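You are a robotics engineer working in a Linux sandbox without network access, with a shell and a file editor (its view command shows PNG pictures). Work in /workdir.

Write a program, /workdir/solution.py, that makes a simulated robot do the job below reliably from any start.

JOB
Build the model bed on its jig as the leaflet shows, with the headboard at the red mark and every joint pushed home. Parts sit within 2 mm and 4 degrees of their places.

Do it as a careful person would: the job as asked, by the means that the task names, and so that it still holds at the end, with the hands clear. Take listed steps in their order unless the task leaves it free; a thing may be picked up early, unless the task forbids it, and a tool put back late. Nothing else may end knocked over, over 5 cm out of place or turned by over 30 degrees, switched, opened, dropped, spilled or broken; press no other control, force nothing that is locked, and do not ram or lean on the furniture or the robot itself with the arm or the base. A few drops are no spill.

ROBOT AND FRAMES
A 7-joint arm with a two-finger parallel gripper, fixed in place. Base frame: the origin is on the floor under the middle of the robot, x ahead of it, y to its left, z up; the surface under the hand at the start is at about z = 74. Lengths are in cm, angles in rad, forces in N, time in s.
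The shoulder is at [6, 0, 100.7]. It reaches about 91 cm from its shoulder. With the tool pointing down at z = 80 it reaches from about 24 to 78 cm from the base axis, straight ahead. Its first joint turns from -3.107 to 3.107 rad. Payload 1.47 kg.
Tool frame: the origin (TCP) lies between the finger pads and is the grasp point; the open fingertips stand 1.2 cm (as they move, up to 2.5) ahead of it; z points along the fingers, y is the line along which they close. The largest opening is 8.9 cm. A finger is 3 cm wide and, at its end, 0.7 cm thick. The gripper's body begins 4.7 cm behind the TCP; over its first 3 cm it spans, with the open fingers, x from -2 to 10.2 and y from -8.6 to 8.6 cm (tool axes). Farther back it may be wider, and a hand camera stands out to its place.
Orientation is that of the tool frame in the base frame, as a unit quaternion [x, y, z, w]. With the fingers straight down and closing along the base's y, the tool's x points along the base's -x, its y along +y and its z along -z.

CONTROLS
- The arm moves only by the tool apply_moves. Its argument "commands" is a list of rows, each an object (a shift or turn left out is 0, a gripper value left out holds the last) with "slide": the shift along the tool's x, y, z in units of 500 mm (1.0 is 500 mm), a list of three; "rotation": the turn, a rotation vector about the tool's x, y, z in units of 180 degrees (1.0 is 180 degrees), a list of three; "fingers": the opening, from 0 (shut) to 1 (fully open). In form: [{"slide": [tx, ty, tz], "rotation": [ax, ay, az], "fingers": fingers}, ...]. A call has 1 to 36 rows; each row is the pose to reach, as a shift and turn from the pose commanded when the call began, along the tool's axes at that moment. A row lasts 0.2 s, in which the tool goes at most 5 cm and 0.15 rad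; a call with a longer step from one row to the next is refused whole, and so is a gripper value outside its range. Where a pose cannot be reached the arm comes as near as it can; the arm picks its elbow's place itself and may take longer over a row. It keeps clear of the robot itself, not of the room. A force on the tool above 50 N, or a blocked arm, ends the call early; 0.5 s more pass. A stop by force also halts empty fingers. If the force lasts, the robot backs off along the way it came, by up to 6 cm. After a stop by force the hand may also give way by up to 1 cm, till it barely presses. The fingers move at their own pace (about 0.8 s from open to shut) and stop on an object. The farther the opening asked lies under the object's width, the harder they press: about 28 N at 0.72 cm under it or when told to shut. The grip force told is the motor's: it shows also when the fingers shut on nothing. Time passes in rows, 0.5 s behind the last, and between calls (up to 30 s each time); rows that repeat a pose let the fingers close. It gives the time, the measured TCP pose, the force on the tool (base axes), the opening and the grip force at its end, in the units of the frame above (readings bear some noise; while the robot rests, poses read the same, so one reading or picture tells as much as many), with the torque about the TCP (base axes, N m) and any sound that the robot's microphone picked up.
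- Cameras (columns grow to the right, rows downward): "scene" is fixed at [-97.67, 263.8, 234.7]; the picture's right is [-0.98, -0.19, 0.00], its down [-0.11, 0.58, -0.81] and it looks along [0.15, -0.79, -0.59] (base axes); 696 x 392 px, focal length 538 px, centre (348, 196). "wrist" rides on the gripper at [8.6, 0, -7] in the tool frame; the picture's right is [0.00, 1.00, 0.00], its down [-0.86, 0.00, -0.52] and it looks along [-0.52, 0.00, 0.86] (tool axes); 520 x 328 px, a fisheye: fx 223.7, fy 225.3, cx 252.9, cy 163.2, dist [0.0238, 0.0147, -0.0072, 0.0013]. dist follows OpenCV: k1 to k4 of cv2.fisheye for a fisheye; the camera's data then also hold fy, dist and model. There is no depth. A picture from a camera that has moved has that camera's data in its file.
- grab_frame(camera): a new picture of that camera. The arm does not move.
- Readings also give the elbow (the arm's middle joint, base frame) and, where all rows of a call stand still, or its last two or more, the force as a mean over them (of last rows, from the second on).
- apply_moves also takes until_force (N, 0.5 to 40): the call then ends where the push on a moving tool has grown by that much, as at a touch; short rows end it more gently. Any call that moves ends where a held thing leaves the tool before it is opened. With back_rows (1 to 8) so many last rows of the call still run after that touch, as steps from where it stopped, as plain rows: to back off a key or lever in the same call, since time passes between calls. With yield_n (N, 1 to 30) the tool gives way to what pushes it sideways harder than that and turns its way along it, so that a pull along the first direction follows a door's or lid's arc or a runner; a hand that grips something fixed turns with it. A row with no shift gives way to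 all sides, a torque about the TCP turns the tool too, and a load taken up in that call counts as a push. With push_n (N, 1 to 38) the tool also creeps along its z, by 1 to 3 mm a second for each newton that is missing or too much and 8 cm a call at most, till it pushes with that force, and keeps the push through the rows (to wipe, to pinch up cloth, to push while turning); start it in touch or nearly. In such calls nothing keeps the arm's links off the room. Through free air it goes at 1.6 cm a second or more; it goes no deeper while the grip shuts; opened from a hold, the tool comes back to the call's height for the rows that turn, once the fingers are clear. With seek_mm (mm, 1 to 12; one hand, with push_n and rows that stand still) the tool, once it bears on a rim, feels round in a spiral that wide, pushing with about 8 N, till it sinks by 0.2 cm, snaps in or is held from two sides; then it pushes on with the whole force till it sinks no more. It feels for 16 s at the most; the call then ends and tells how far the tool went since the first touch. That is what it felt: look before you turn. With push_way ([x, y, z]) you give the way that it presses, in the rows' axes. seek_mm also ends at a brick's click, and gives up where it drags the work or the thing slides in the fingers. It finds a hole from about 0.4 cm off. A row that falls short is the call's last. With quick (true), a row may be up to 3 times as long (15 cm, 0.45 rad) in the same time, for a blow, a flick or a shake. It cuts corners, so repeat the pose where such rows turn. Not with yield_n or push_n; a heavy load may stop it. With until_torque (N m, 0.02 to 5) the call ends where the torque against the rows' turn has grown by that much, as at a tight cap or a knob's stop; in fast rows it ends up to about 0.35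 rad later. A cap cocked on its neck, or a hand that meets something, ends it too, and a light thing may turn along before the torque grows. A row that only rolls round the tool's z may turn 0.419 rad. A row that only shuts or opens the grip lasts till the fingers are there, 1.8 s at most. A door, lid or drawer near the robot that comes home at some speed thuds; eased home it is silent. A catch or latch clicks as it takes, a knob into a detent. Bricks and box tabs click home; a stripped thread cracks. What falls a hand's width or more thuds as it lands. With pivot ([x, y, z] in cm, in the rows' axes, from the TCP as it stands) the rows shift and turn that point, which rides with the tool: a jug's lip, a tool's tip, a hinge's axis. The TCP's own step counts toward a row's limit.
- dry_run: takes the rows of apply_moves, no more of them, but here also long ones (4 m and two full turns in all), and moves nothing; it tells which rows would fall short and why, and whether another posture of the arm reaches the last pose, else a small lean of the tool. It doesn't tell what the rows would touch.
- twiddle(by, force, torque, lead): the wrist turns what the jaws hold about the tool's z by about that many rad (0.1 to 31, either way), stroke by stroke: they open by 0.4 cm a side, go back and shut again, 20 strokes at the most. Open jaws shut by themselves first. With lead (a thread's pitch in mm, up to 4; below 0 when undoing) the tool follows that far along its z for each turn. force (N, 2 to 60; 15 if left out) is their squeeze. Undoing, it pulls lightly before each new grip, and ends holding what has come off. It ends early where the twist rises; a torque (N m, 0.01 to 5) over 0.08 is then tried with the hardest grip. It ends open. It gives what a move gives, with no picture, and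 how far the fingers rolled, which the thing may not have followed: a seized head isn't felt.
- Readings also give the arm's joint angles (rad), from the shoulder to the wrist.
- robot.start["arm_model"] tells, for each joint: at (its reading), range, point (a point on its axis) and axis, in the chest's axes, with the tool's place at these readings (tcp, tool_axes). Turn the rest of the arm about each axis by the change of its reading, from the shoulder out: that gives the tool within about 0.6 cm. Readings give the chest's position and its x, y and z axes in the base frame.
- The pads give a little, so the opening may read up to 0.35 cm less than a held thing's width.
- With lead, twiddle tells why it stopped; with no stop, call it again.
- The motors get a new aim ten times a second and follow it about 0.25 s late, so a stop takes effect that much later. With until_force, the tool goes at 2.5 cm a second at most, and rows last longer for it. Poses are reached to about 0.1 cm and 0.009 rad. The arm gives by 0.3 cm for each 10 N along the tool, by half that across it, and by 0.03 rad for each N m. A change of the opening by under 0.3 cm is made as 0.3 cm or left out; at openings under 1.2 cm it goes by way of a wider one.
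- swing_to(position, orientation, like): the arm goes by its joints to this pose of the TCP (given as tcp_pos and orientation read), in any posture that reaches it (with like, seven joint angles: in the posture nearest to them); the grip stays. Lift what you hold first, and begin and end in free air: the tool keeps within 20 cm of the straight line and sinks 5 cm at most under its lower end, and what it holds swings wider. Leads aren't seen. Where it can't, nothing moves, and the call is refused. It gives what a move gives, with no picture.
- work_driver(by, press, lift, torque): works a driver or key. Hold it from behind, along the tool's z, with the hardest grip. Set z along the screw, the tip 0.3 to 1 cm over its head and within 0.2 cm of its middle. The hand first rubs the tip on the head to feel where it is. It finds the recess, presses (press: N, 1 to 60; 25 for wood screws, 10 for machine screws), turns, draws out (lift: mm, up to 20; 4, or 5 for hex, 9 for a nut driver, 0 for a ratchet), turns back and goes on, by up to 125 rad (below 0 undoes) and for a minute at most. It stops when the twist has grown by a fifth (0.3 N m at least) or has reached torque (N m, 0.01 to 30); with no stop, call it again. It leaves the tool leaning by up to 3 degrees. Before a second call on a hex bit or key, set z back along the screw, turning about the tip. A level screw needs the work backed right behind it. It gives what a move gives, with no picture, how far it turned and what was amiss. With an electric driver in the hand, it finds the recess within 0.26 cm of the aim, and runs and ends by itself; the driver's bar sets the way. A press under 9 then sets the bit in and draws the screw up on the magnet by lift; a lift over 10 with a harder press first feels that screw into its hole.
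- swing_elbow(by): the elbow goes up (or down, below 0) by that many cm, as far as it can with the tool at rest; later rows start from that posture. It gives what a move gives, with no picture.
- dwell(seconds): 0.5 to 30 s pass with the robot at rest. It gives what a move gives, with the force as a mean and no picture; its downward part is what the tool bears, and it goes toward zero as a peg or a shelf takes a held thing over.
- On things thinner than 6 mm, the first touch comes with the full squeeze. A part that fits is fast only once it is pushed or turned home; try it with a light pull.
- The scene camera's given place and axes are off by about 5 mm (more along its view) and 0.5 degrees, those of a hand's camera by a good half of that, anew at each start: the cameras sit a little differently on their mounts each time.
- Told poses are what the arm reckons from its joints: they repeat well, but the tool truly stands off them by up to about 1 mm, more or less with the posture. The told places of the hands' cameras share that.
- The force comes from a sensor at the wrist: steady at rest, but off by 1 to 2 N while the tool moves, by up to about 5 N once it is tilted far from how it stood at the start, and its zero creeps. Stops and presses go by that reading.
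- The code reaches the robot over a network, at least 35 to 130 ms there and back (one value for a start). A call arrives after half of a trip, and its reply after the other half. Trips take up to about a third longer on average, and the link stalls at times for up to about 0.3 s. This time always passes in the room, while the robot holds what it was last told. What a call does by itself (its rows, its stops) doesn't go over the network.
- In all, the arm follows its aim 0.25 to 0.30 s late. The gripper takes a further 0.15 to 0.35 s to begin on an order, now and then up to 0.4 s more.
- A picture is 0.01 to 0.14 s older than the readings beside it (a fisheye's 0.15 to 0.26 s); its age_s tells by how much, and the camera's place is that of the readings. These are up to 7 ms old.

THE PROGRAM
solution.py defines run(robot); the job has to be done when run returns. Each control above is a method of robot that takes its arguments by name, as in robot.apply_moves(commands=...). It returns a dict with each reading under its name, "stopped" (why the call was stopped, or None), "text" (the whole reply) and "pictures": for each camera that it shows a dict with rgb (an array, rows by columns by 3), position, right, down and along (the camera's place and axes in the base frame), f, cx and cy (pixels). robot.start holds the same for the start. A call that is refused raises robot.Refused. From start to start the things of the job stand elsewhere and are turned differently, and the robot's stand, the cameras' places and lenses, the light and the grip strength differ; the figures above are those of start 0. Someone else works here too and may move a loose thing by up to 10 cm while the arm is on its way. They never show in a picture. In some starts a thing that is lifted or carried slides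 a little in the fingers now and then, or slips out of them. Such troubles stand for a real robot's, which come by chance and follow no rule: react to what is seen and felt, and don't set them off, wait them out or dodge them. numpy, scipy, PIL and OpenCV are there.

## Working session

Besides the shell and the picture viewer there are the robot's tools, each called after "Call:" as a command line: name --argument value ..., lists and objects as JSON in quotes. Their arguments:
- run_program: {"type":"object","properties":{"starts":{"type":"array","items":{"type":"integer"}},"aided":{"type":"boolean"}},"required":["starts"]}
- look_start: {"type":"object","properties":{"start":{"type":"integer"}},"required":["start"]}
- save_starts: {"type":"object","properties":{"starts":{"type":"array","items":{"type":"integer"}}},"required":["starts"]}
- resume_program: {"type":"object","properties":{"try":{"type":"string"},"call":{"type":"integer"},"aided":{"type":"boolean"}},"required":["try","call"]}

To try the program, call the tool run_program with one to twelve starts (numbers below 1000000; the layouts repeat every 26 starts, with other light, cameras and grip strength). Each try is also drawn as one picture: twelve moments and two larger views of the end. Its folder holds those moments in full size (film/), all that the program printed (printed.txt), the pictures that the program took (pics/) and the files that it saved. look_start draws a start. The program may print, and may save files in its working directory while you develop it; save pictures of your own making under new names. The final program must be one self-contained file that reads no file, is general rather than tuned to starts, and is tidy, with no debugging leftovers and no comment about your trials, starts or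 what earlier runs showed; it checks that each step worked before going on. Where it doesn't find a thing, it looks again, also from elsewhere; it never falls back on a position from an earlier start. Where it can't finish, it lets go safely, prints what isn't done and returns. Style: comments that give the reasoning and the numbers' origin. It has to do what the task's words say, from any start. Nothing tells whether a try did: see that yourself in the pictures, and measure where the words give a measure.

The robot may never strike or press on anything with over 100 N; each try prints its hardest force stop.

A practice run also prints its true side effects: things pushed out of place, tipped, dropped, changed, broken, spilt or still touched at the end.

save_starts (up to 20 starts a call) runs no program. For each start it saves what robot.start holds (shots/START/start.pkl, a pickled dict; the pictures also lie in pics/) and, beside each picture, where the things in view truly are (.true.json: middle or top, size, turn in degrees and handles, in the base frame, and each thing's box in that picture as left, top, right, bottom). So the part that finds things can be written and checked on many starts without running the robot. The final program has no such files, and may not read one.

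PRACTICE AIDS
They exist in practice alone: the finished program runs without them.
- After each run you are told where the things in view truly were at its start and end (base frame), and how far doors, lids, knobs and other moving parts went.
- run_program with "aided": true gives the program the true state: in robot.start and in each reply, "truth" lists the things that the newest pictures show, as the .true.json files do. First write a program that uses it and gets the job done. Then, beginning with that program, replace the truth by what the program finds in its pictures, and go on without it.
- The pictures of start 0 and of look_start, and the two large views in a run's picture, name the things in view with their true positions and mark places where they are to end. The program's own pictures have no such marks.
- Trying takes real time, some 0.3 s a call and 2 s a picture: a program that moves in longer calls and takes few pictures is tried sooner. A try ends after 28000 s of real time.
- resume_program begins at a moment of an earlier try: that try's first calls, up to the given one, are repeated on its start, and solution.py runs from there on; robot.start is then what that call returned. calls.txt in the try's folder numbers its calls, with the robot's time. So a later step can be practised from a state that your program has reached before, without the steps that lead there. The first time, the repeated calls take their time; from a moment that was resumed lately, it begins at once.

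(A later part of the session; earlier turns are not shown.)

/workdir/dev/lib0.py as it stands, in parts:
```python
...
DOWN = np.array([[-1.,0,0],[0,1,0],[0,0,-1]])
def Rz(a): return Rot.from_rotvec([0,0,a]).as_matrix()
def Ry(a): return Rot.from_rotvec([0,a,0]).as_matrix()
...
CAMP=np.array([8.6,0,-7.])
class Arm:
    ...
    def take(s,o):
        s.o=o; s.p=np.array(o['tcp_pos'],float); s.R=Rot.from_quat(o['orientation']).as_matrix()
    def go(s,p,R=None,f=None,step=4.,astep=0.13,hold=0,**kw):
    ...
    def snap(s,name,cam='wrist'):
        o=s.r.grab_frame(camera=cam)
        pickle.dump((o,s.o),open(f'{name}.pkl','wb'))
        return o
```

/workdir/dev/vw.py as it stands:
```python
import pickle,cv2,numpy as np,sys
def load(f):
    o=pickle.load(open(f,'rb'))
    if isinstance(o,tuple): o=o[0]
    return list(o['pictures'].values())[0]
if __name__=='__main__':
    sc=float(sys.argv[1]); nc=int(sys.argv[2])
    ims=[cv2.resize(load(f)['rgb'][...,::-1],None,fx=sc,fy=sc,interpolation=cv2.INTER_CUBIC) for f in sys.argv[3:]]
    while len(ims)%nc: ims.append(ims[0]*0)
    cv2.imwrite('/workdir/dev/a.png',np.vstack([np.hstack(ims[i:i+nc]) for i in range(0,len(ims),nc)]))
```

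View /workdir/dev/a.png

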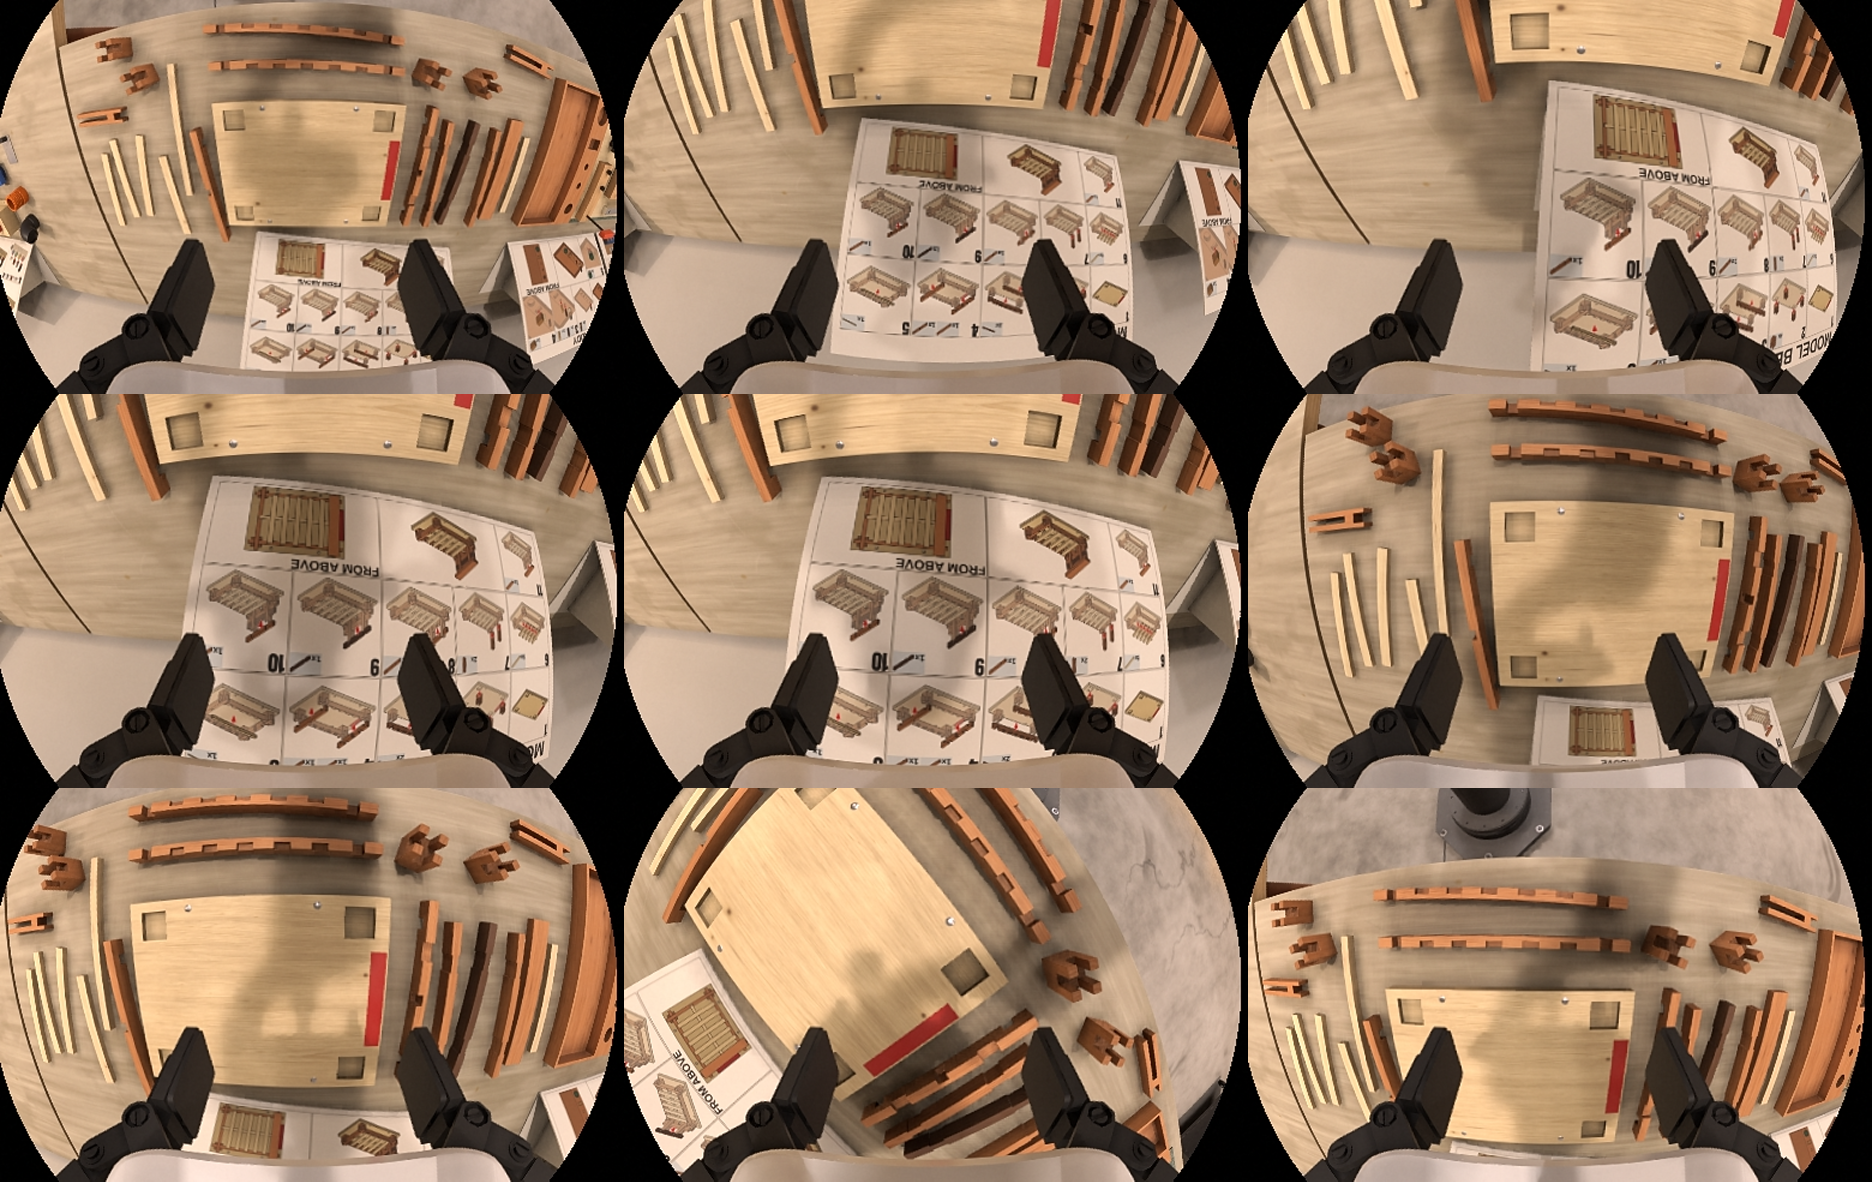

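```bash
cd /workdir; grep -v "^\[{" runs/003_start0/printed.txt | sed -n '1,200p' | grep -vE "chest|finger_force|grip_width|torque|contact|taken|orientation" | cut -c1-400 | head -90
```

```text
v0 err [ 0.04 -0.04  0.01] [-0.004 -0.     0.   ] []
clock: 2.4
tcp_pos: [53.64, 16.96, 108.01]
joint angles: [-1.71, -0.953, 1.264, 1.527, 0.937, 1.845, 2.857]
elbow: [14.1, 22.01, 119.0]
joints allow a turn about the tool's z of: [0.349, -6.283]
v1 err [-0.05  0.05 -0.07] [-0.0002  0.0076  0.002 ] []
clock: 4.0
tcp_pos: [71.77, 17.05, 102.78]
joint angles: [-2.253, -1.075, 1.602, 1.011, 1.159, 1.611, 2.978]
elbow: [26.4, 16.81, 114.48]
joints allow a turn about the tool's z of: [0.0, -6.283]
v2 err [0.01 0.05 0.05] [0.006  0.0013 0.0007] []
clock: 5.5
tcp_pos: [78.07, 8.05, 95.4]
joint angles: [-2.461, -1.189, 1.702, 0.983, 1.26, 1.442, 2.841]
elbow: [30.59, 13.21, 111.01]
joints allow a turn about the tool's z of: [0.175, -5.934]
v3 err [ 0.03 -0.12  0.04] [ 0.0062 -0.0007 -0.0012] []
clock: 7.5
tcp_pos: [78.09, 16.88, 95.39]
joint angles: [-2.438, -1.222, 1.71, 0.813, 1.253, 1.464, 3.033]
elbow: [30.5, 14.01, 110.01]
joints allow a turn about the tool's z of: [0.0, -6.109]
v4 err [-0.03 -7.27  0.02] [ 0.004  -0.0027  0.0005] []
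clock: 8.6
tcp_pos: [78.03, 18.73, 95.37]
joint angles: [-2.442, -1.354, 1.396, 0.761, 1.569, 1.595, 3.061]
elbow: [31.09, 14.3, 107.91]
out of reach, approached as far as the arm can: row 1 (row 1: joint 7 at its end (1 is at the shoulder); short by 1.3 cm and 0.0 rad)
joints allow a turn about the tool's z of: [0.0, -6.109]
v5 err [-0.02 -7.34 -0.01] [-0.004  -0.0009  0.0006] []
clock: 11.0
tcp_pos: [61.13, 9.66, 95.76]
joint angles: [-2.325, -1.29, 1.363, 1.114, 1.276, 2.152, 2.733]
elbow: [28.81, 16.82, 109.9]
joints allow a turn about the tool's z of: [0.349, -6.109]
v6 err [ -0.14 -21.8    1.42] [-0.0008 -0.0029  0.0082] []
clock: 12.7
tcp_pos: [61.01, 23.2, 94.19]
joint angles: [-2.297, -1.391, 1.22, 0.89, 1.623, 2.251, 3.06]
elbow: [28.6, 18.11, 107.7]
out of reach, approached as far as the arm can: row 4 (row 4: joint 7 at its end (1 is at the shoulder); short by 0.5 cm and 0.0 rad)
joints allow a turn about the tool's z of: [0.0, -6.109]
v7 err [ -0.15 -21.86   1.52] [-0.0004 -0.001   0.0085] []
clock: 14.7
tcp_pos: [58.67, 27.96, 90.29]
joint angles: [-2.075, -1.545, 1.119, 1.005, 1.543, 2.157, 2.211]
elbow: [24.3, 23.3, 103.69]
joints allow a turn about the tool's z of: [0.698, -5.236]
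v8 err [ -0.2  -21.86   1.43] [0.0012 0.001  0.0079] []
clock: 16.8
tcp_pos: [50.95, 23.14, 94.2]
joint angles: [-1.904, -1.534, 1.094, 1.491, 1.461, 2.335, 2.806]
elbow: [20.0, 26.1, 104.21]
joints allow a turn about the tool's z of: [0.175, -5.934]
```

View /workdir/runs/003_start0/film.png

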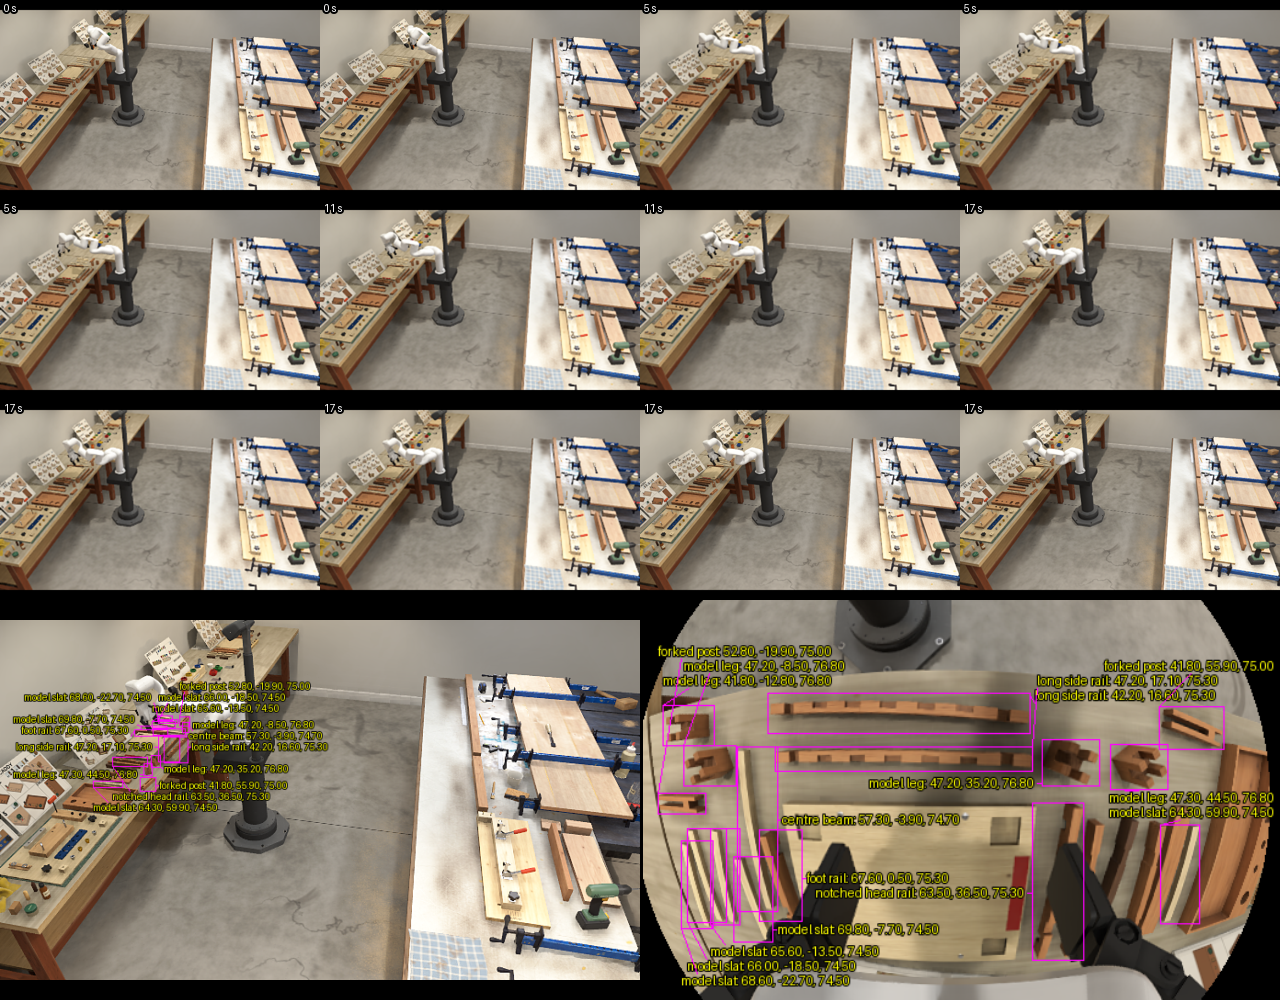

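```bash
cd /workdir; cat > dev/cam.py <<'E'
import numpy as np, cv2, pickle
def load(f):
    o=pickle.load(open(f,'rb'))
    if isinstance(o,tuple): o=o[0]
    P=o['pictures']
    return P.get('wrist') or list(P.values())[0]
def axes(c): return np.array([c['right'],c['down'],c['along']],float)
def project(c,P):
    Q=(np.asarray(P,float)-c['position'])@axes(c).T
    if 'dist' not in c: return np.stack([c['f']*Q[...,0]/Q[...,2]+c['cx'],c['f']*Q[...,1]/Q[...,2]+c['cy']],-1)
    r=np.hypot(Q[...,0],Q[...,1])+1e-12; t=np.arctan2(r,Q[...,2]); k=c['dist']; t2=t*t
    d=t*(1+t2*(k[0]+t2*(k[1]+t2*(k[2]+t2*k[3]))))/r
    return np.stack([c['f']*d*Q[...,0]+c['cx'],c['fy']*d*Q[...,1]+c['cy']],-1)
def rays(c,uv):
    uv=np.asarray(uv,float); x=(uv[...,0]-c['cx'])/c['f']; y=(uv[...,1]-c['cy'])/c.get('fy',c['f'])
    if 'dist' not in c:
        Q=np.stack([x,y,np.ones_like(x)],-1); Q/=np.linalg.norm(Q,axis=-1,keepdims=True); return Q@axes(c)
    d=np.hypot(x,y)+1e-12; t=d.copy(); k=c['dist']
    for _ in range(12):
        t2=t*t; t=d/(1+t2*(k[0]+t2*(k[1]+t2*(k[2]+t2*k[3]))))
    return np.stack([np.sin(t)*x/d,np.sin(t)*y/d,np.cos(t)],-1)@axes(c)
def tri(obs):
    A=np.zeros((3,3));b=np.zeros(3)
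    for c,uv in obs:
        d=rays(c,uv);M=np.eye(3)-np.outer(d,d);A+=M;b+=M@c['position']
    return np.linalg.solve(A,b)
def onz(c,uv,z):
    d=rays(c,uv); return c['position']+d*((z-c['position'][2])/d[...,2])[...,None]
def rectify(c,o,u,v,w,h,ppc):
    a,b=np.meshgrid(np.arange(int(w*ppc))/ppc,np.arange(int(h*ppc))/ppc)
    uv=project(c,np.array(o)+a[...,None]*np.array(u)+b[...,None]*np.array(v)).astype(np.float32)
    return cv2.remap(c['rgb'][...,::-1],uv[...,0],uv[...,1],cv2.INTER_CUBIC)
E
python3 - <<'E'
import sys; sys.path.insert(0,'dev')
from cam import *
V=[load(f'runs/003_start0/v{i}.pkl') for i in range(9)]
def U(i,x,y): return V[i],((x-624*(i%3))/1.2,(y-394*(i//3))/1.2)
print(tri([U(0,257,234),U(1,863,119),U(2,1550,82),U(3,213,477)]))
print(tri([U(1,1117,155),U(2,1815,115),U(3,536,528)]))
print(tri([U(0,250,333),U(1,890,253),U(2,1603,253),U(3,245,675)]))
print(tri([U(1,916,260),U(2,1645,255),U(3,288,675)]))
print(tri([U(1,920,194),U(2,1645,173),U(3,294,568)]))
print(tri([U(0,212,103),U(5,1490,502),U(6,131,906),U(8,1385,990)]))
print(tri([U(0,406,105),U(5,1734,514),U(6,391,898),U(8,1632,992)]))
print(tri([U(0,395,225),U(5,1710,678),U(6,375,1086)]))
print(tri([U(0,233,226),U(5,1500,687),U(1,823,107),U(2,1496,62)]))
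E
```

```text
[77.60084878  8.07886349 74.83521947]
[79.56095654 45.77729596 76.51604251]
[83.13961045 11.63166111 92.07940221]
[86.75508322 15.7559908  89.9118022 ]
[82.5802828  16.17782359 83.41747622]
[52.44224143  2.99050313 75.37853745]
[52.43872517 32.309754   75.72475243]
[76.02195312 33.87236142 74.19292442]
[75.39529847  3.13198874 75.25978758]
```

```bash
cd /workdir; cat > dev/kin.py <<'E'
class Kin:
    def __init__(s,start):
        m=start['arm_model']; A=np.array(start['chest axes'],float).T; c=np.array(start['chest position'],float)
        s.q0=np.array(m['at']); s.lim=np.array(m['range'])
        s.ax=np.array(m['axis'])@A.T; s.ax/=np.linalg.norm(s.ax,axis=1)[:,None]
        s.pt=np.array(m['point'])@A.T+c; s.tcp=A@m['tcp']+c
        s.R0=Rot.from_matrix(A@np.array(m['tool_axes']).T).as_matrix()
    def fk(s,q):
        R=np.eye(3);t=np.zeros(3);ax=[];pt=[]
        Rs=Rot.from_rotvec(s.ax*(q-s.q0)[:,None]).as_matrix()
        for i in range(7):
            ax.append(R@s.ax[i]);pt.append(R@s.pt[i]+t)
            t=t+R@(s.pt[i]-Rs[i]@s.pt[i]);R=R@Rs[i]
        return R@s.tcp+t,R@s.R0,np.array(ax),np.array(pt)
    def ik(s,p,R,q,n=60):
        q=np.array(q,float)
        for _ in range(n):
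            pp,RR,ax,pt=s.fk(q)
            e=np.r_[(p-pp)/30,Rot.from_matrix(R@RR.T).as_rotvec()]
            if np.abs(e).max()<2e-4: return q
            J=np.vstack([np.cross(ax,pp-pt).T/30,ax.T])
            d=J.T@np.linalg.solve(J@J.T+1e-3*np.eye(6),e)
            q=np.clip(q+d*min(1,0.4/np.abs(d).max()),s.lim[:,0]+.08,s.lim[:,1]-.08)
        return None
E
cat > dev/t.py <<'E'
exec(open('dev/lib0.py').read()); exec(open('dev/kin.py').read())
np.set_printoptions(precision=2,suppress=True,linewidth=150)
d=pickle.load(open('shots/0/start.pkl','rb')); K=Kin(d)
print(K.fk(np.array([-1.71, -0.953, 1.264, 1.527, 0.937, 1.845, 2.857]))[:2])
p,R,ax,pt=K.fk(np.zeros(7)); print(p,R,ax,pt,sep='\n')
for s in range(20):
    d=pickle.load(open(f'shots/{s}/start.pkl','rb')); print(s,d['joint angles'],d['chest position'],np.array(d['chest axes'])[0], d['pictures']['wrist']['f'],d['pictures']['wrist']['cx'],d['pictures']['wrist']['rgb'].shape,json.load(open(f'shots/{s}/pics/000_scene.true.json'))['things'][0]['foot_top_z'])
for x,y in [(40,0),(60,20),(75,20),(65,60),(75,-25),(65,50)]:
  for z in (75,90,105):
    a=np.arctan2(y,x-6)
    print(x,y,z,K.ik(np.array([x,y,z]),Rz(np.pi)@DOWN,[a,.5,0,1.5,0,1,a]))
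E
python3 dev/t.py
```

```text
(array([ 53.63,  16.99, 107.98]), array([[-1., -0., -0.],
       [-0.,  1., -0.],
       [ 0., -0., -1.]]))
[ -4.09  -0.   188.93]
[[-1.  0.  0.]
 [-0. -1. -0.]
 [ 0. -0.  1.]]
[[ 0.  0.  1.]
 [-0.  1.  0.]
 [ 0. -0.  1.]
 [-0.  1. -0.]
 [ 0.  0.  1.]
 [-0.  1.  0.]
 [ 0. -0.  1.]]
[[  6.     0.01 100.7 ]
 [  6.     0.01 100.7 ]
 [  6.     0.01 130.  ]
 [ 11.25   0.01 130.  ]
 [  3.49   0.01 164.25]
 [  3.49   0.01 164.25]
 [ -4.1    0.   173.95]]
0 [-1.873, -0.867, 1.161, 2.168, 0.78, 1.457, 2.136] [0.0, 0.01, 100.7] [1. 0. 0.] 223.7 252.9 (328, 520, 3) [74.0, 79.6]
1 [-0.309, 0.012, -0.112, 1.953, 0.0, 1.173, 2.717] [0.0, -0.01, 100.7] [1. 0. 0.] 223.7 252.9 (328, 520, 3) [74.0, 79.6]
2 [1.604, -0.754, -1.119, 2.159, -0.674, 1.414, -2.396] [-0.0, 0.0, 100.71] [1. 0. 0.] 223.7 252.9 (328, 520, 3) [74.0, 79.6]
3 [1.211, -0.96, -0.843, 2.211, -0.661, 1.665, -2.576] [-0.01, 0.01, 100.69] [1. 0. 0.] 223.7 252.9 (328, 520, 3) [74.0, 79.6]
4 [1.349, -0.646, -0.752, 2.089, -0.424, 1.557, -2.429] [0.02, -0.0, 100.71] [1. 0. 0.] 223.7 252.9 (328, 520, 3) [74.0, 79.6]
5 [1.459, -0.815, -0.853, 2.145, -0.579, 1.599, -2.367] [-0.0, 0.0, 100.69] [1. 0. 0.] 223.7 252.9 (328, 520, 3) [74.0, 79.6]
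6 [-1.803, -0.806, 1.126, 2.135, 0.716, 1.463, 2.213] [0.0, 0.01, 100.71] [1. 0. 0.] 223.7 252.9 (328, 520, 3) [74.0, 79.6]
7 [0.658, -0.141, -0.007, 1.95, 0.0, 1.337, -2.491] [0.01, -0.02, 100.7] [1. 0. 0.] 223.7 252.9 (328, 520, 3) [74.0, 79.6]
8 [-0.391, 0.016, -0.054, 1.955, -0.002, 1.171, 2.693] [0.01, 0.0, 100.69] [1. 0. 0.] 223.7 252.9 (328, 520, 3) [74.0, 79.6]
9 [0.806, -0.23, -0.183, 2.011, -0.042, 1.358, -2.505] [-0.0, 0.0, 100.69] [1. 0. 0.] 223.7 252.9 (328, 520, 3) [74.0, 79.6]
10 [-1.698, -0.878, 1.138, 2.157, 0.777, 1.487, 2.304] [-0.0, 0.0, 100.72] [1. 0. 0.] 223.7 252.9 (328, 520, 3) [74.0, 79.6]
11 [-0.506, 0.012, -0.023, 1.883, 0.0, 1.246, 2.615] [-0.01, 0.02, 100.68] [1. 0. 0.] 223.7 252.9 (328, 520, 3) [74.0, 79.6]
12 [0.986, -0.538, -0.009, 2.452, -0.005, 1.227, -2.159] [0.01, -0.01, 100.68] [1. 0. 0.] 223.7 252.9 (328, 520, 3) [74.0, 79.6]
13 [0.618, -0.047, 0.014, 1.876, 0.0, 1.312, -2.51] [0.01, 0.01, 100.71] [1. 0. 0.] 223.7 252.9 (328, 520, 3) [74.0, 79.6]
14 [-0.723, -0.18, 0.03, 2.15, 0.005, 1.169, 2.447] [-0.01, 0.0, 100.68] [1. 0. 0.] 223.7 252.9 (328, 520, 3) [74.0, 79.6]
15 [-0.717, -0.108, 0.305, 1.897, 0.033, 1.349, 2.719] [-0.0, 0.02, 100.7] [1. 0. 0.] 223.7 252.9 (328, 520, 3) [74.0, 79.6]
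16 [-0.836, -0.239, 0.398, 1.963, 0.094, 1.4, 2.681] [0.01, -0.02, 100.69] [1. 0. 0.] 223.7 252.9 (328, 520, 3) [74.0, 79.6]
17 [-0.761, -0.241, 0.225, 1.967, 0.054, 1.41, 2.588] [0.0, -0.01, 100.7] [1. 0. 0.] 223.7 252.9 (328, 520, 3) [74.0, 79.6]
18 [-1.766, -0.824, 1.121, 2.135, 0.73, 1.478, 2.25] [-0.02, -0.01, 100.69] [1. 0. 0.] 223.7 252.9 (328, 520, 3) [74.0, 79.6]
19 [1.173, -0.634, -0.646, 2.377, -0.377, 1.311, -2.416] [-0.01, -0.0, 100.7] [1. 0. 0.] 223.7 252.9 (328, 520, 3) [74.0, 79.6]
40 0 75 [-0.    0.09 -0.    2.72  0.    0.34 -0.  ]
40 0 90 [-0.   -0.35 -0.    2.6  -0.    0.9   0.  ]
40 0 105 [-0.   -0.47 -0.    2.25 -0.    1.36  0.  ]
60 20 75 [ 0.35  0.65 -0.    1.79  0.    0.7   0.35]
60 20 90 [ 0.35  0.41 -0.    1.69  0.    1.04  0.35]
60 20 105 [ 0.35  0.35 -0.    1.35  0.    1.44  0.35]
75 20 75 [ 0.28  1.26 -0.    0.68  0.    1.2   0.28]
75 20 90 None
75 20 105 None
65 60 75 None
65 60 90 None
65 60 105 None
75 -25 75 None
75 -25 90 None
75 -25 105 None
65 50 75 None
65 50 90 None
65 50 105 None
```

```bash
cd /workdir; cat > dev/sv.py <<'E'
CAMR=np.array([[0,1.,0],[-0.857,0,-0.516],[-0.516,0,0.857]])
def look_pose(cam,along,up):
    z=np.array(along,float);z/=np.linalg.norm(z)
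    y=-np.array(up,float);y-=z*(y@z);y/=np.linalg.norm(y);x=np.cross(y,z)
    R=Rot.from_matrix(np.array([x,y,z]).T@CAMR).as_matrix()
    return np.array(cam)-R@CAMP,R
def best_ik(K,p,R):
    a=np.arctan2(p[1],p[0]-6);best=None
    for j7 in (0,-2,2):
        q=K.ik(p,R,[a,.5,0,1.5,0,1,j7])
        if q is not None:
            c=abs(q[2])+abs(q[4])*.3+max(0,abs(q[6])-2.7)*5
            if best is None or c<best[0]: best=(c,q)
    return best and best[1]
def swing(a,K,p,R):
    q=best_ik(K,p,R)
    if q is None: print('noik',p); return False
    try: o=a.r.swing_to(position=list(p),orientation=list(Rot.from_matrix(R).as_quat()),like=list(q))
    except a.r.Refused as e: print('refused',e); return False
    a.take(o);a.cp,a.cR=p.copy(),R.copy()
    if o['stopped']: print(o['text'])
    return True
def goto(a,K,p,R,**kw):
    if best_ik(K,p,R) is None: print('noik',p); return False
    o=a.go(p,R,**kw)
    if np.linalg.norm(a.p-p)>.3:
        print('short',o['text'].split('elbow')[1][:200]); a.cp,a.cR=a.p.copy(),a.R.copy()
    return True
E
cat dev/lib0.py dev/kin.py dev/sv.py > solution.py; cat >> solution.py <<'E'
def run(robot):
    a=Arm(robot);K=Kin(robot.start)
    a.go(a.p+[0,0,8],f=1)
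    n=np.array([.857,0,-.515]);u=np.array([.515,0,.857])
    first=True;i=0
    for h,ys in ((2,(12,20,28,36)),(10,(42,35,27,19,12)),(18,(12,19,27,35,42))):
        for y in ys:
            tgt=np.array([77.6+(y-8)*.03,y,74.8])+u*(h+3)
            p,R=look_pose(tgt-n*17.5,n,Rot.from_rotvec(n*-0.3).apply(-u))
            if first:
                swing(a,K,p+[-10,0,12],R);first=False
            if goto(a,K,p,R,hold=1,until_force=None) if False else goto(a,K,p,R,hold=1): a.snap(f'L{i:02d}')
            i+=1
    a.go(a.cp+[-12,0,6])
    i=0
    for yaw,cams in ((np.pi,[(70,-15,102),(70,5,102),(70,25,102),(68,40,102),(60,50,102),(50,50,102),(52,35,102),(52,17,102),(52,-5,102),(52,-18,102)]),):
        for k,c in enumerate(cams):
            R=Rz(yaw+np.arctan2(c[1],c[0]-6)*0)@Ry(.3)@DOWN
            p=np.array(c)-R@CAMP
            if (swing(a,K,p,R) if k==0 else goto(a,K,p,R,hold=1)): a.snap(f'P{i:02d}')
            i+=1
E
cat > dev/t.py <<'E'
exec(open('solution.py').read())
np.set_printoptions(precision=2,suppress=True,linewidth=150)
d=pickle.load(open('shots/0/start.pkl','rb')); K=Kin(d)
n=np.array([.857,0,-.515]);u=np.array([.515,0,.857])
for h,ys in ((2,(12,36)),(10,(42,12)),(18,(12,42))):
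    for y in ys:
        tgt=np.array([77.6+(y-8)*.03,y,74.8])+u*(h+3)
        p,R=look_pose(tgt-n*17.5,n,Rot.from_rotvec(n*-0.3).apply(-u)); print(p,R[:,2],(tgt-p-R[:,2]*1.2)@n,best_ik(K,p,R))
for c in [(70,-15,102),(70,5,102),(70,25,102),(68,40,102),(60,50,102),(50,50,102)]:
    R=Rz(np.pi)@Ry(.3)@DOWN;p=np.array(c)-R@CAMP;print(p,R[:,2],R@CAMR[2],best_ik(K,p,R))
E
python3 dev/t.py
```

```text
[76.09 13.11 85.8 ] [ 0.48 -0.15 -0.86] 6.0352025657336235 [ 0.24  0.68 -0.02  1.56 -0.54  0.5  -2.7 ]
[76.81 37.11 85.8 ] [ 0.48 -0.15 -0.86] 6.0352025657336235 [ 0.59  1.24 -0.02  0.55 -0.44  1.04 -2.61]
[81.11 43.11 92.66] [ 0.48 -0.15 -0.86] 6.0352025657336235 None
[80.21 13.11 92.66] [ 0.48 -0.15 -0.86] 6.0352025657336235 [ 0.19  0.74  0.06  1.27 -0.46  0.72 -2.85]
[84.33 13.11 99.51] [ 0.48 -0.15 -0.86] 6.0352025657336235 None
[85.23 43.11 99.51] [ 0.48 -0.15 -0.86] 6.0352025657336235 None
[ 63.85 -15.    92.77] [ 0.3  -0.   -0.96] [-0.24  0.   -0.97] [-0.35  0.27  0.08  1.91  0.1   0.67 -0.34]
[63.85  5.   92.77] [ 0.3  -0.   -0.96] [-0.24  0.   -0.97] [ 0.12  0.22 -0.03  1.99 -0.04  0.64  0.12]
[63.85 25.   92.77] [ 0.3  -0.   -0.96] [-0.24  0.   -0.97] [ 0.55  0.39 -0.12  1.74 -0.12  0.75  0.52]
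[61.85 40.   92.77] [ 0.3  -0.   -0.96] [-0.24  0.   -0.97] [ 0.8   0.62 -0.18  1.38 -0.1   0.91  0.72]
[53.85 50.   92.77] [ 0.3  -0.   -0.96] [-0.24  0.   -0.97] [ 0.8   0.67  0.11  1.28 -0.35  1.03  1.03]
[43.85 50.   92.77] [ 0.3  -0.   -0.96] [-0.24  0.   -0.97] [ 0.93  0.45  0.08  1.62 -0.36  0.94  1.19]
```

```bash
cd /workdir; cat dev/lib0.py dev/kin.py dev/sv.py > solution.py; cat >> solution.py <<'E'
def run(robot):
    a=Arm(robot);K=Kin(robot.start)
    a.go(a.p+[0,0,8],f=1)
    n=np.array([.857,0,-.515]);u=np.array([.515,0,.857])
    first=True;i=0
    for h,ys in ((1,(14,24,34)),(8,(40,33,26,19,12))):
        for y in ys:
            tgt=np.array([77.6+(y-8)*.03,y,74.8])+u*(h+3)
            for dist in (16,18,20,22,25):
                p,R=look_pose(tgt-n*dist,n,Rot.from_rotvec(n*-0.3).apply(-u))
                if best_ik(K,p,R) is not None: break
            if first:
                swing(a,K,p+[-10,0,12],R);first=False
            if goto(a,K,p,R,hold=1): a.snap(f'L{i:02d}')
            i+=1
    a.go(a.cp+[-15,0,10])
    first=True
    for h,ys in ((17,(13,20,27,34,41)),):
        for y in ys:
            tgt=np.array([77.6+(y-8)*.03,y,74.8])+u*(h+3)
            p,R=look_pose(tgt-n*16,n,u)
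            if first:
                swing(a,K,p+[-10,0,8],R);first=False
            if goto(a,K,p,R,hold=1): a.snap(f'L{i:02d}')
            i+=1
    a.go(a.cp+[-15,-10,10])
    i=0
    for k,c in enumerate([(70,-15,100),(70,5,100),(70,25,100),(68,40,100),(62,50,98),(50,50,96),(52,35,96),(52,17,96),(52,-5,96),(52,-18,96)]):
        R=Rz(np.pi)@Ry(.3)@DOWN
        p=np.array(c)-R@CAMP
        if k==0: swing(a,K,p+[-10,0,12],R)
        if goto(a,K,p,R,hold=1): a.snap(f'P{i:02d}')
        i+=1
E
```

```text
(no output)
```

Call:
run_program --starts '[0]'

```text
start 0: the program ran to its end; ended at 58 s after 50 calls; force stops 0; side effects: none; picture: runs/004_start0/film.png
truly, at the start (base frame, cm): model leg middle [47.2, 35.2, 76.8], turned -20.0 degrees; model leg middle [47.3, 44.5, 76.8], turned -52.0 degrees; model leg middle [41.8, -12.8, 76.8], turned 90.0 degrees; model leg middle [47.2, -8.5, 76.8], turned 21.0 degrees; long side rail middle [42.2, 16.6, 75.3], turned 86.0 degrees; long side rail middle [47.2, 17.1, 75.3], turned -91.0 degrees; foot rail middle [67.6, 0.5, 75.3], turned -174.0 degrees; notched head rail middle [63.5, 36.5, 75.3], turned 177.0 degrees; centre beam middle [57.3, -3.9, 74.7], turned -1.0 degrees; model slat middle [69.8, -7.7, 74.5], turned 4.0 degrees; model slat middle [65.6, -13.5, 74.5], turned -9.0 degrees; model slat middle [66.0, -18.5, 74.5], turned 1.0 degrees; model slat middle [68.6, -22.7, 74.5], turned -6.0 degrees; model slat middle [64.3, 59.9, 74.5], turned 1.0 degrees; forked post middle [41.8, 55.9, 75.0], turned -7.0 degrees; forked post middle [52.8, -19.9, 75.0], turned -1.0 degrees
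truly, at the end (base frame, cm): model leg middle [47.2, 35.2, 76.8], turned -20.0 degrees; model leg middle [47.3, 44.5, 76.8], turned -52.0 degrees; model leg middle [41.8, -12.8, 76.8], turned 90.0 degrees; model leg middle [47.2, -8.5, 76.8], turned 21.0 degrees; long side rail middle [42.2, 16.6, 75.3], turned 86.0 degrees; long side rail middle [47.2, 17.1, 75.3], turned -91.0 degrees; foot rail middle [67.6, 0.5, 75.3], turned -174.0 degrees; notched head rail middle [63.5, 36.5, 75.3], turned 177.0 degrees; centre beam middle [57.3, -3.9, 74.7], turned -1.0 degrees; model slat middle [69.8, -7.7, 74.5], turned 4.0 degrees; model slat middle [65.6, -13.5, 74.5], turned -9.0 degrees; model slat middle [66.0, -18.5, 74.5], turned 1.0 degrees; model slat middle [68.6, -22.7, 74.5], turned -6.0 degrees; model slat middle [64.3, 59.9, 74.5], turned 1.0 degrees; forked post middle [41.8, 55.9, 75.0], turned -7.0 degrees; forked post middle [52.8, -19.9, 75.0], turned -1.0 degrees
noik [73.59117866 41.11005723 94.80455878]
```

```bash
cd /workdir; python3 - <<'E'
import sys,glob; sys.path.insert(0,'dev')
from cam import *
V=[load(f) for f in sorted(glob.glob('runs/004_start0/L*.pkl'))]
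u=np.array([.515,0,.857]);r=np.array([-.03,-1,0])
o=np.array([78.8,47,74.8])+u*30
ims=[rectify(c,o,r,-u,41,31,11) for c in V]
while len(ims)%4: ims.append(ims[0]*0)
cv2.imwrite('dev/a.png',np.vstack([np.hstack(ims[i:i+4]) for i in range(0,len(ims),4)]))
E
```

```text
(no output)
```

View /workdir/dev/a.png

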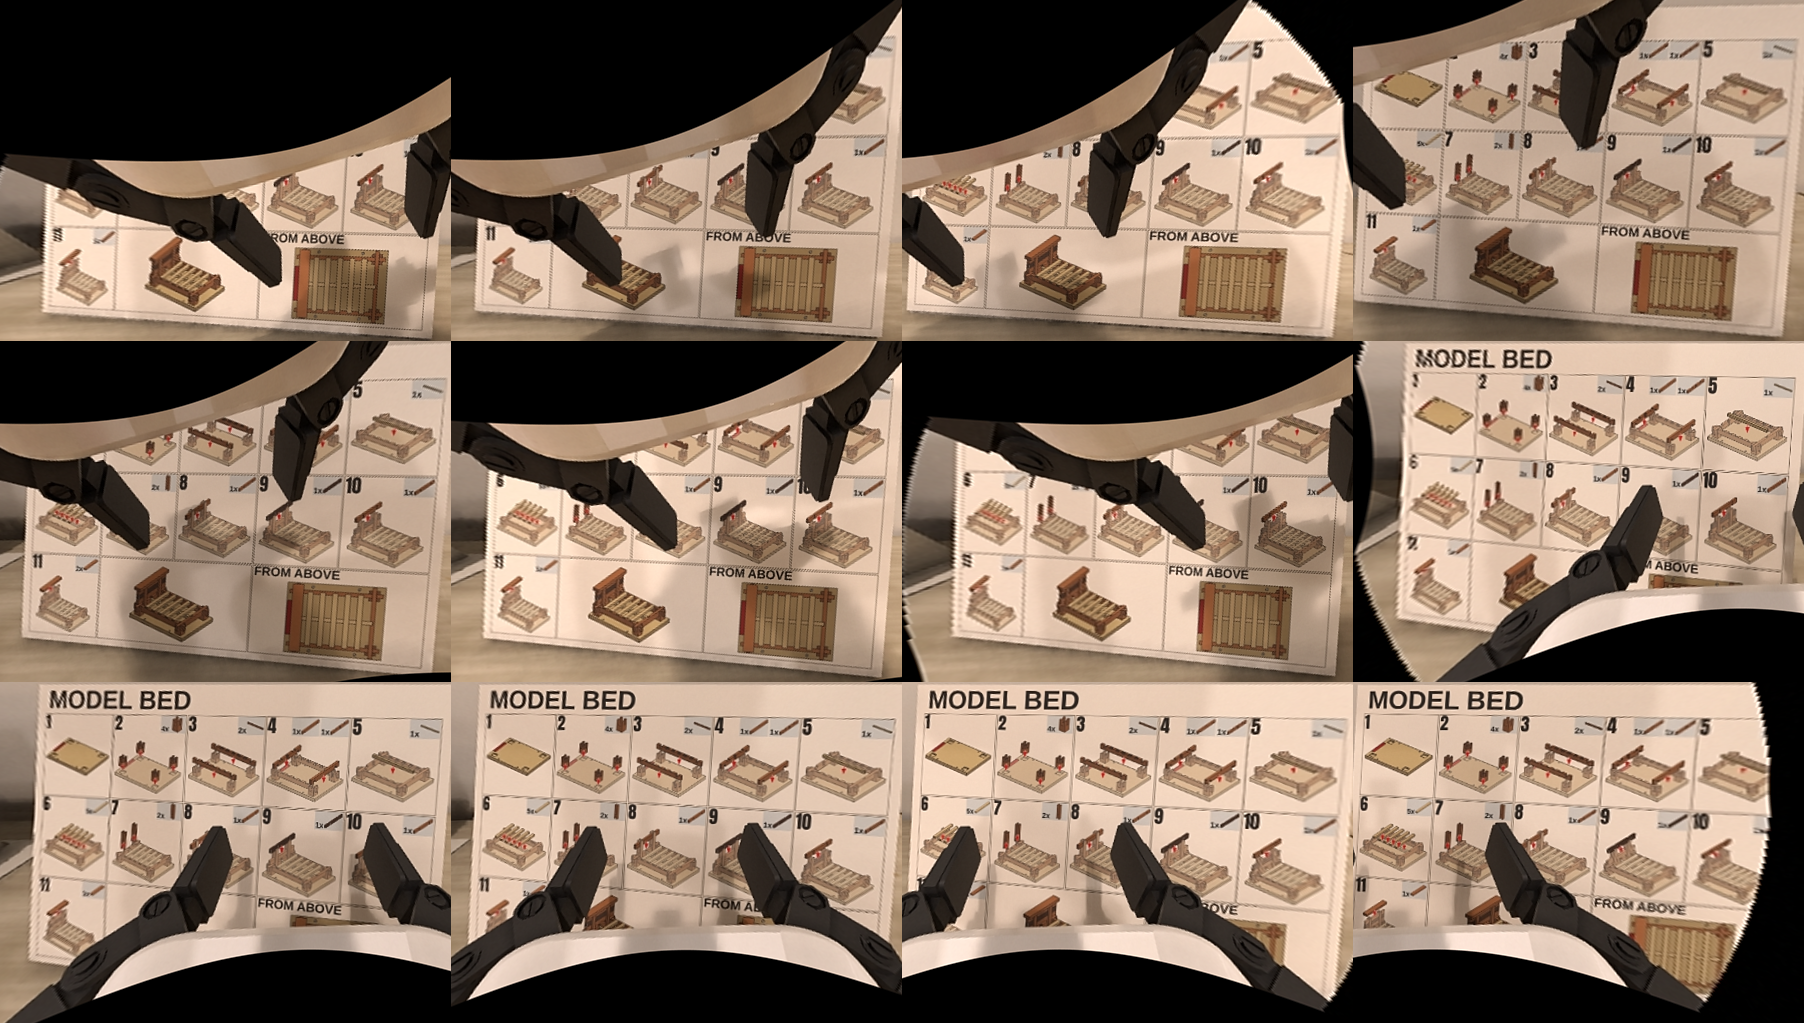

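```bash
cd /workdir; python3 - <<'E'
import sys,glob; sys.path.insert(0,'dev')
from cam import *
V=[load(f) for f in sorted(glob.glob('runs/004_start0/L*.pkl'))]
u=np.array([.515,0,.857]);r=np.array([-.03,-1,0])
o=np.array([78.8,47,74.8])+u*30
def crop(i,x,y,w,h,ppc):
    x=(x-451*(i%4))/11;y=(y-341*(i//4))/11
    im=rectify(V[i],o+r*(x-w/2)-u*(y-h/2),r,-u,w,h,ppc).astype(np.float32)
    b=cv2.GaussianBlur(im,(0,0),ppc*.07); im=im+(im-b)*.8
    return np.clip(im*(235/np.percentile(im,85,axis=(0,1))),0,255).astype(np.uint8)
L=[(8,148,760),(9,663,760),(10,1178,760),(11,1655,760),(8,72,838),(9,588,840),(5,662,520),(4,292,522),(4,384,524),(2,950,266),(1,625,275),(2,1075,278)]
L[10]=(4,178,603); L[11]=(1,787,283)
L[3]=(9,840,762)
ims=[crop(*l,9,9,52) for l in L]
cv2.imwrite('dev/a.png',np.vstack([np.hstack(ims[i:i+4]) for i in range(0,len(ims),4)]))
E
python3 dev/vw.py 1.5 2 runs/004_start0/P0[2-7].pkl; cp dev/a.png dev/b.png;python3 - <<'E'
import sys,glob; sys.path.insert(0,'/workdir/dev')
from cam import *
V=[load(f) for f in sorted(glob.glob('runs/004_start0/L*.pkl'))]
u=np.array([.515,0,.857]);r=np.array([-.03,-1,0])
o=np.array([78.8,47,74.8])+u*30
def crop(i,x,y,w,h,ppc):
    x=(x-451*(i%4))/11;y=(y-341*(i//4))/11
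    im=rectify(V[i],o+r*(x-w/2)-u*(y-h/2),r,-u,w,h,ppc).astype(np.float32)
    b=cv2.GaussianBlur(im,(0,0),ppc*.07); im=im+(im-b)*.8
    return np.clip(im*(235/np.percentile(im,85,axis=(0,1))),0,255).astype(np.uint8)
L=[(8,148,760),(9,663,760),(10,1178,760),(9,840,762),(8,72,838),(9,588,840),(5,662,520),(4,292,522),(4,384,524),(2,950,266),(2,1070,275),(1,787,283)]
ims=[crop(*l,9,9,50) for l in L]
cv2.imwrite('dev/a.png',np.vstack([np.hstack(ims[i:i+4]) for i in range(0,len(ims),4)]))
E
```

```text
(no output)
```

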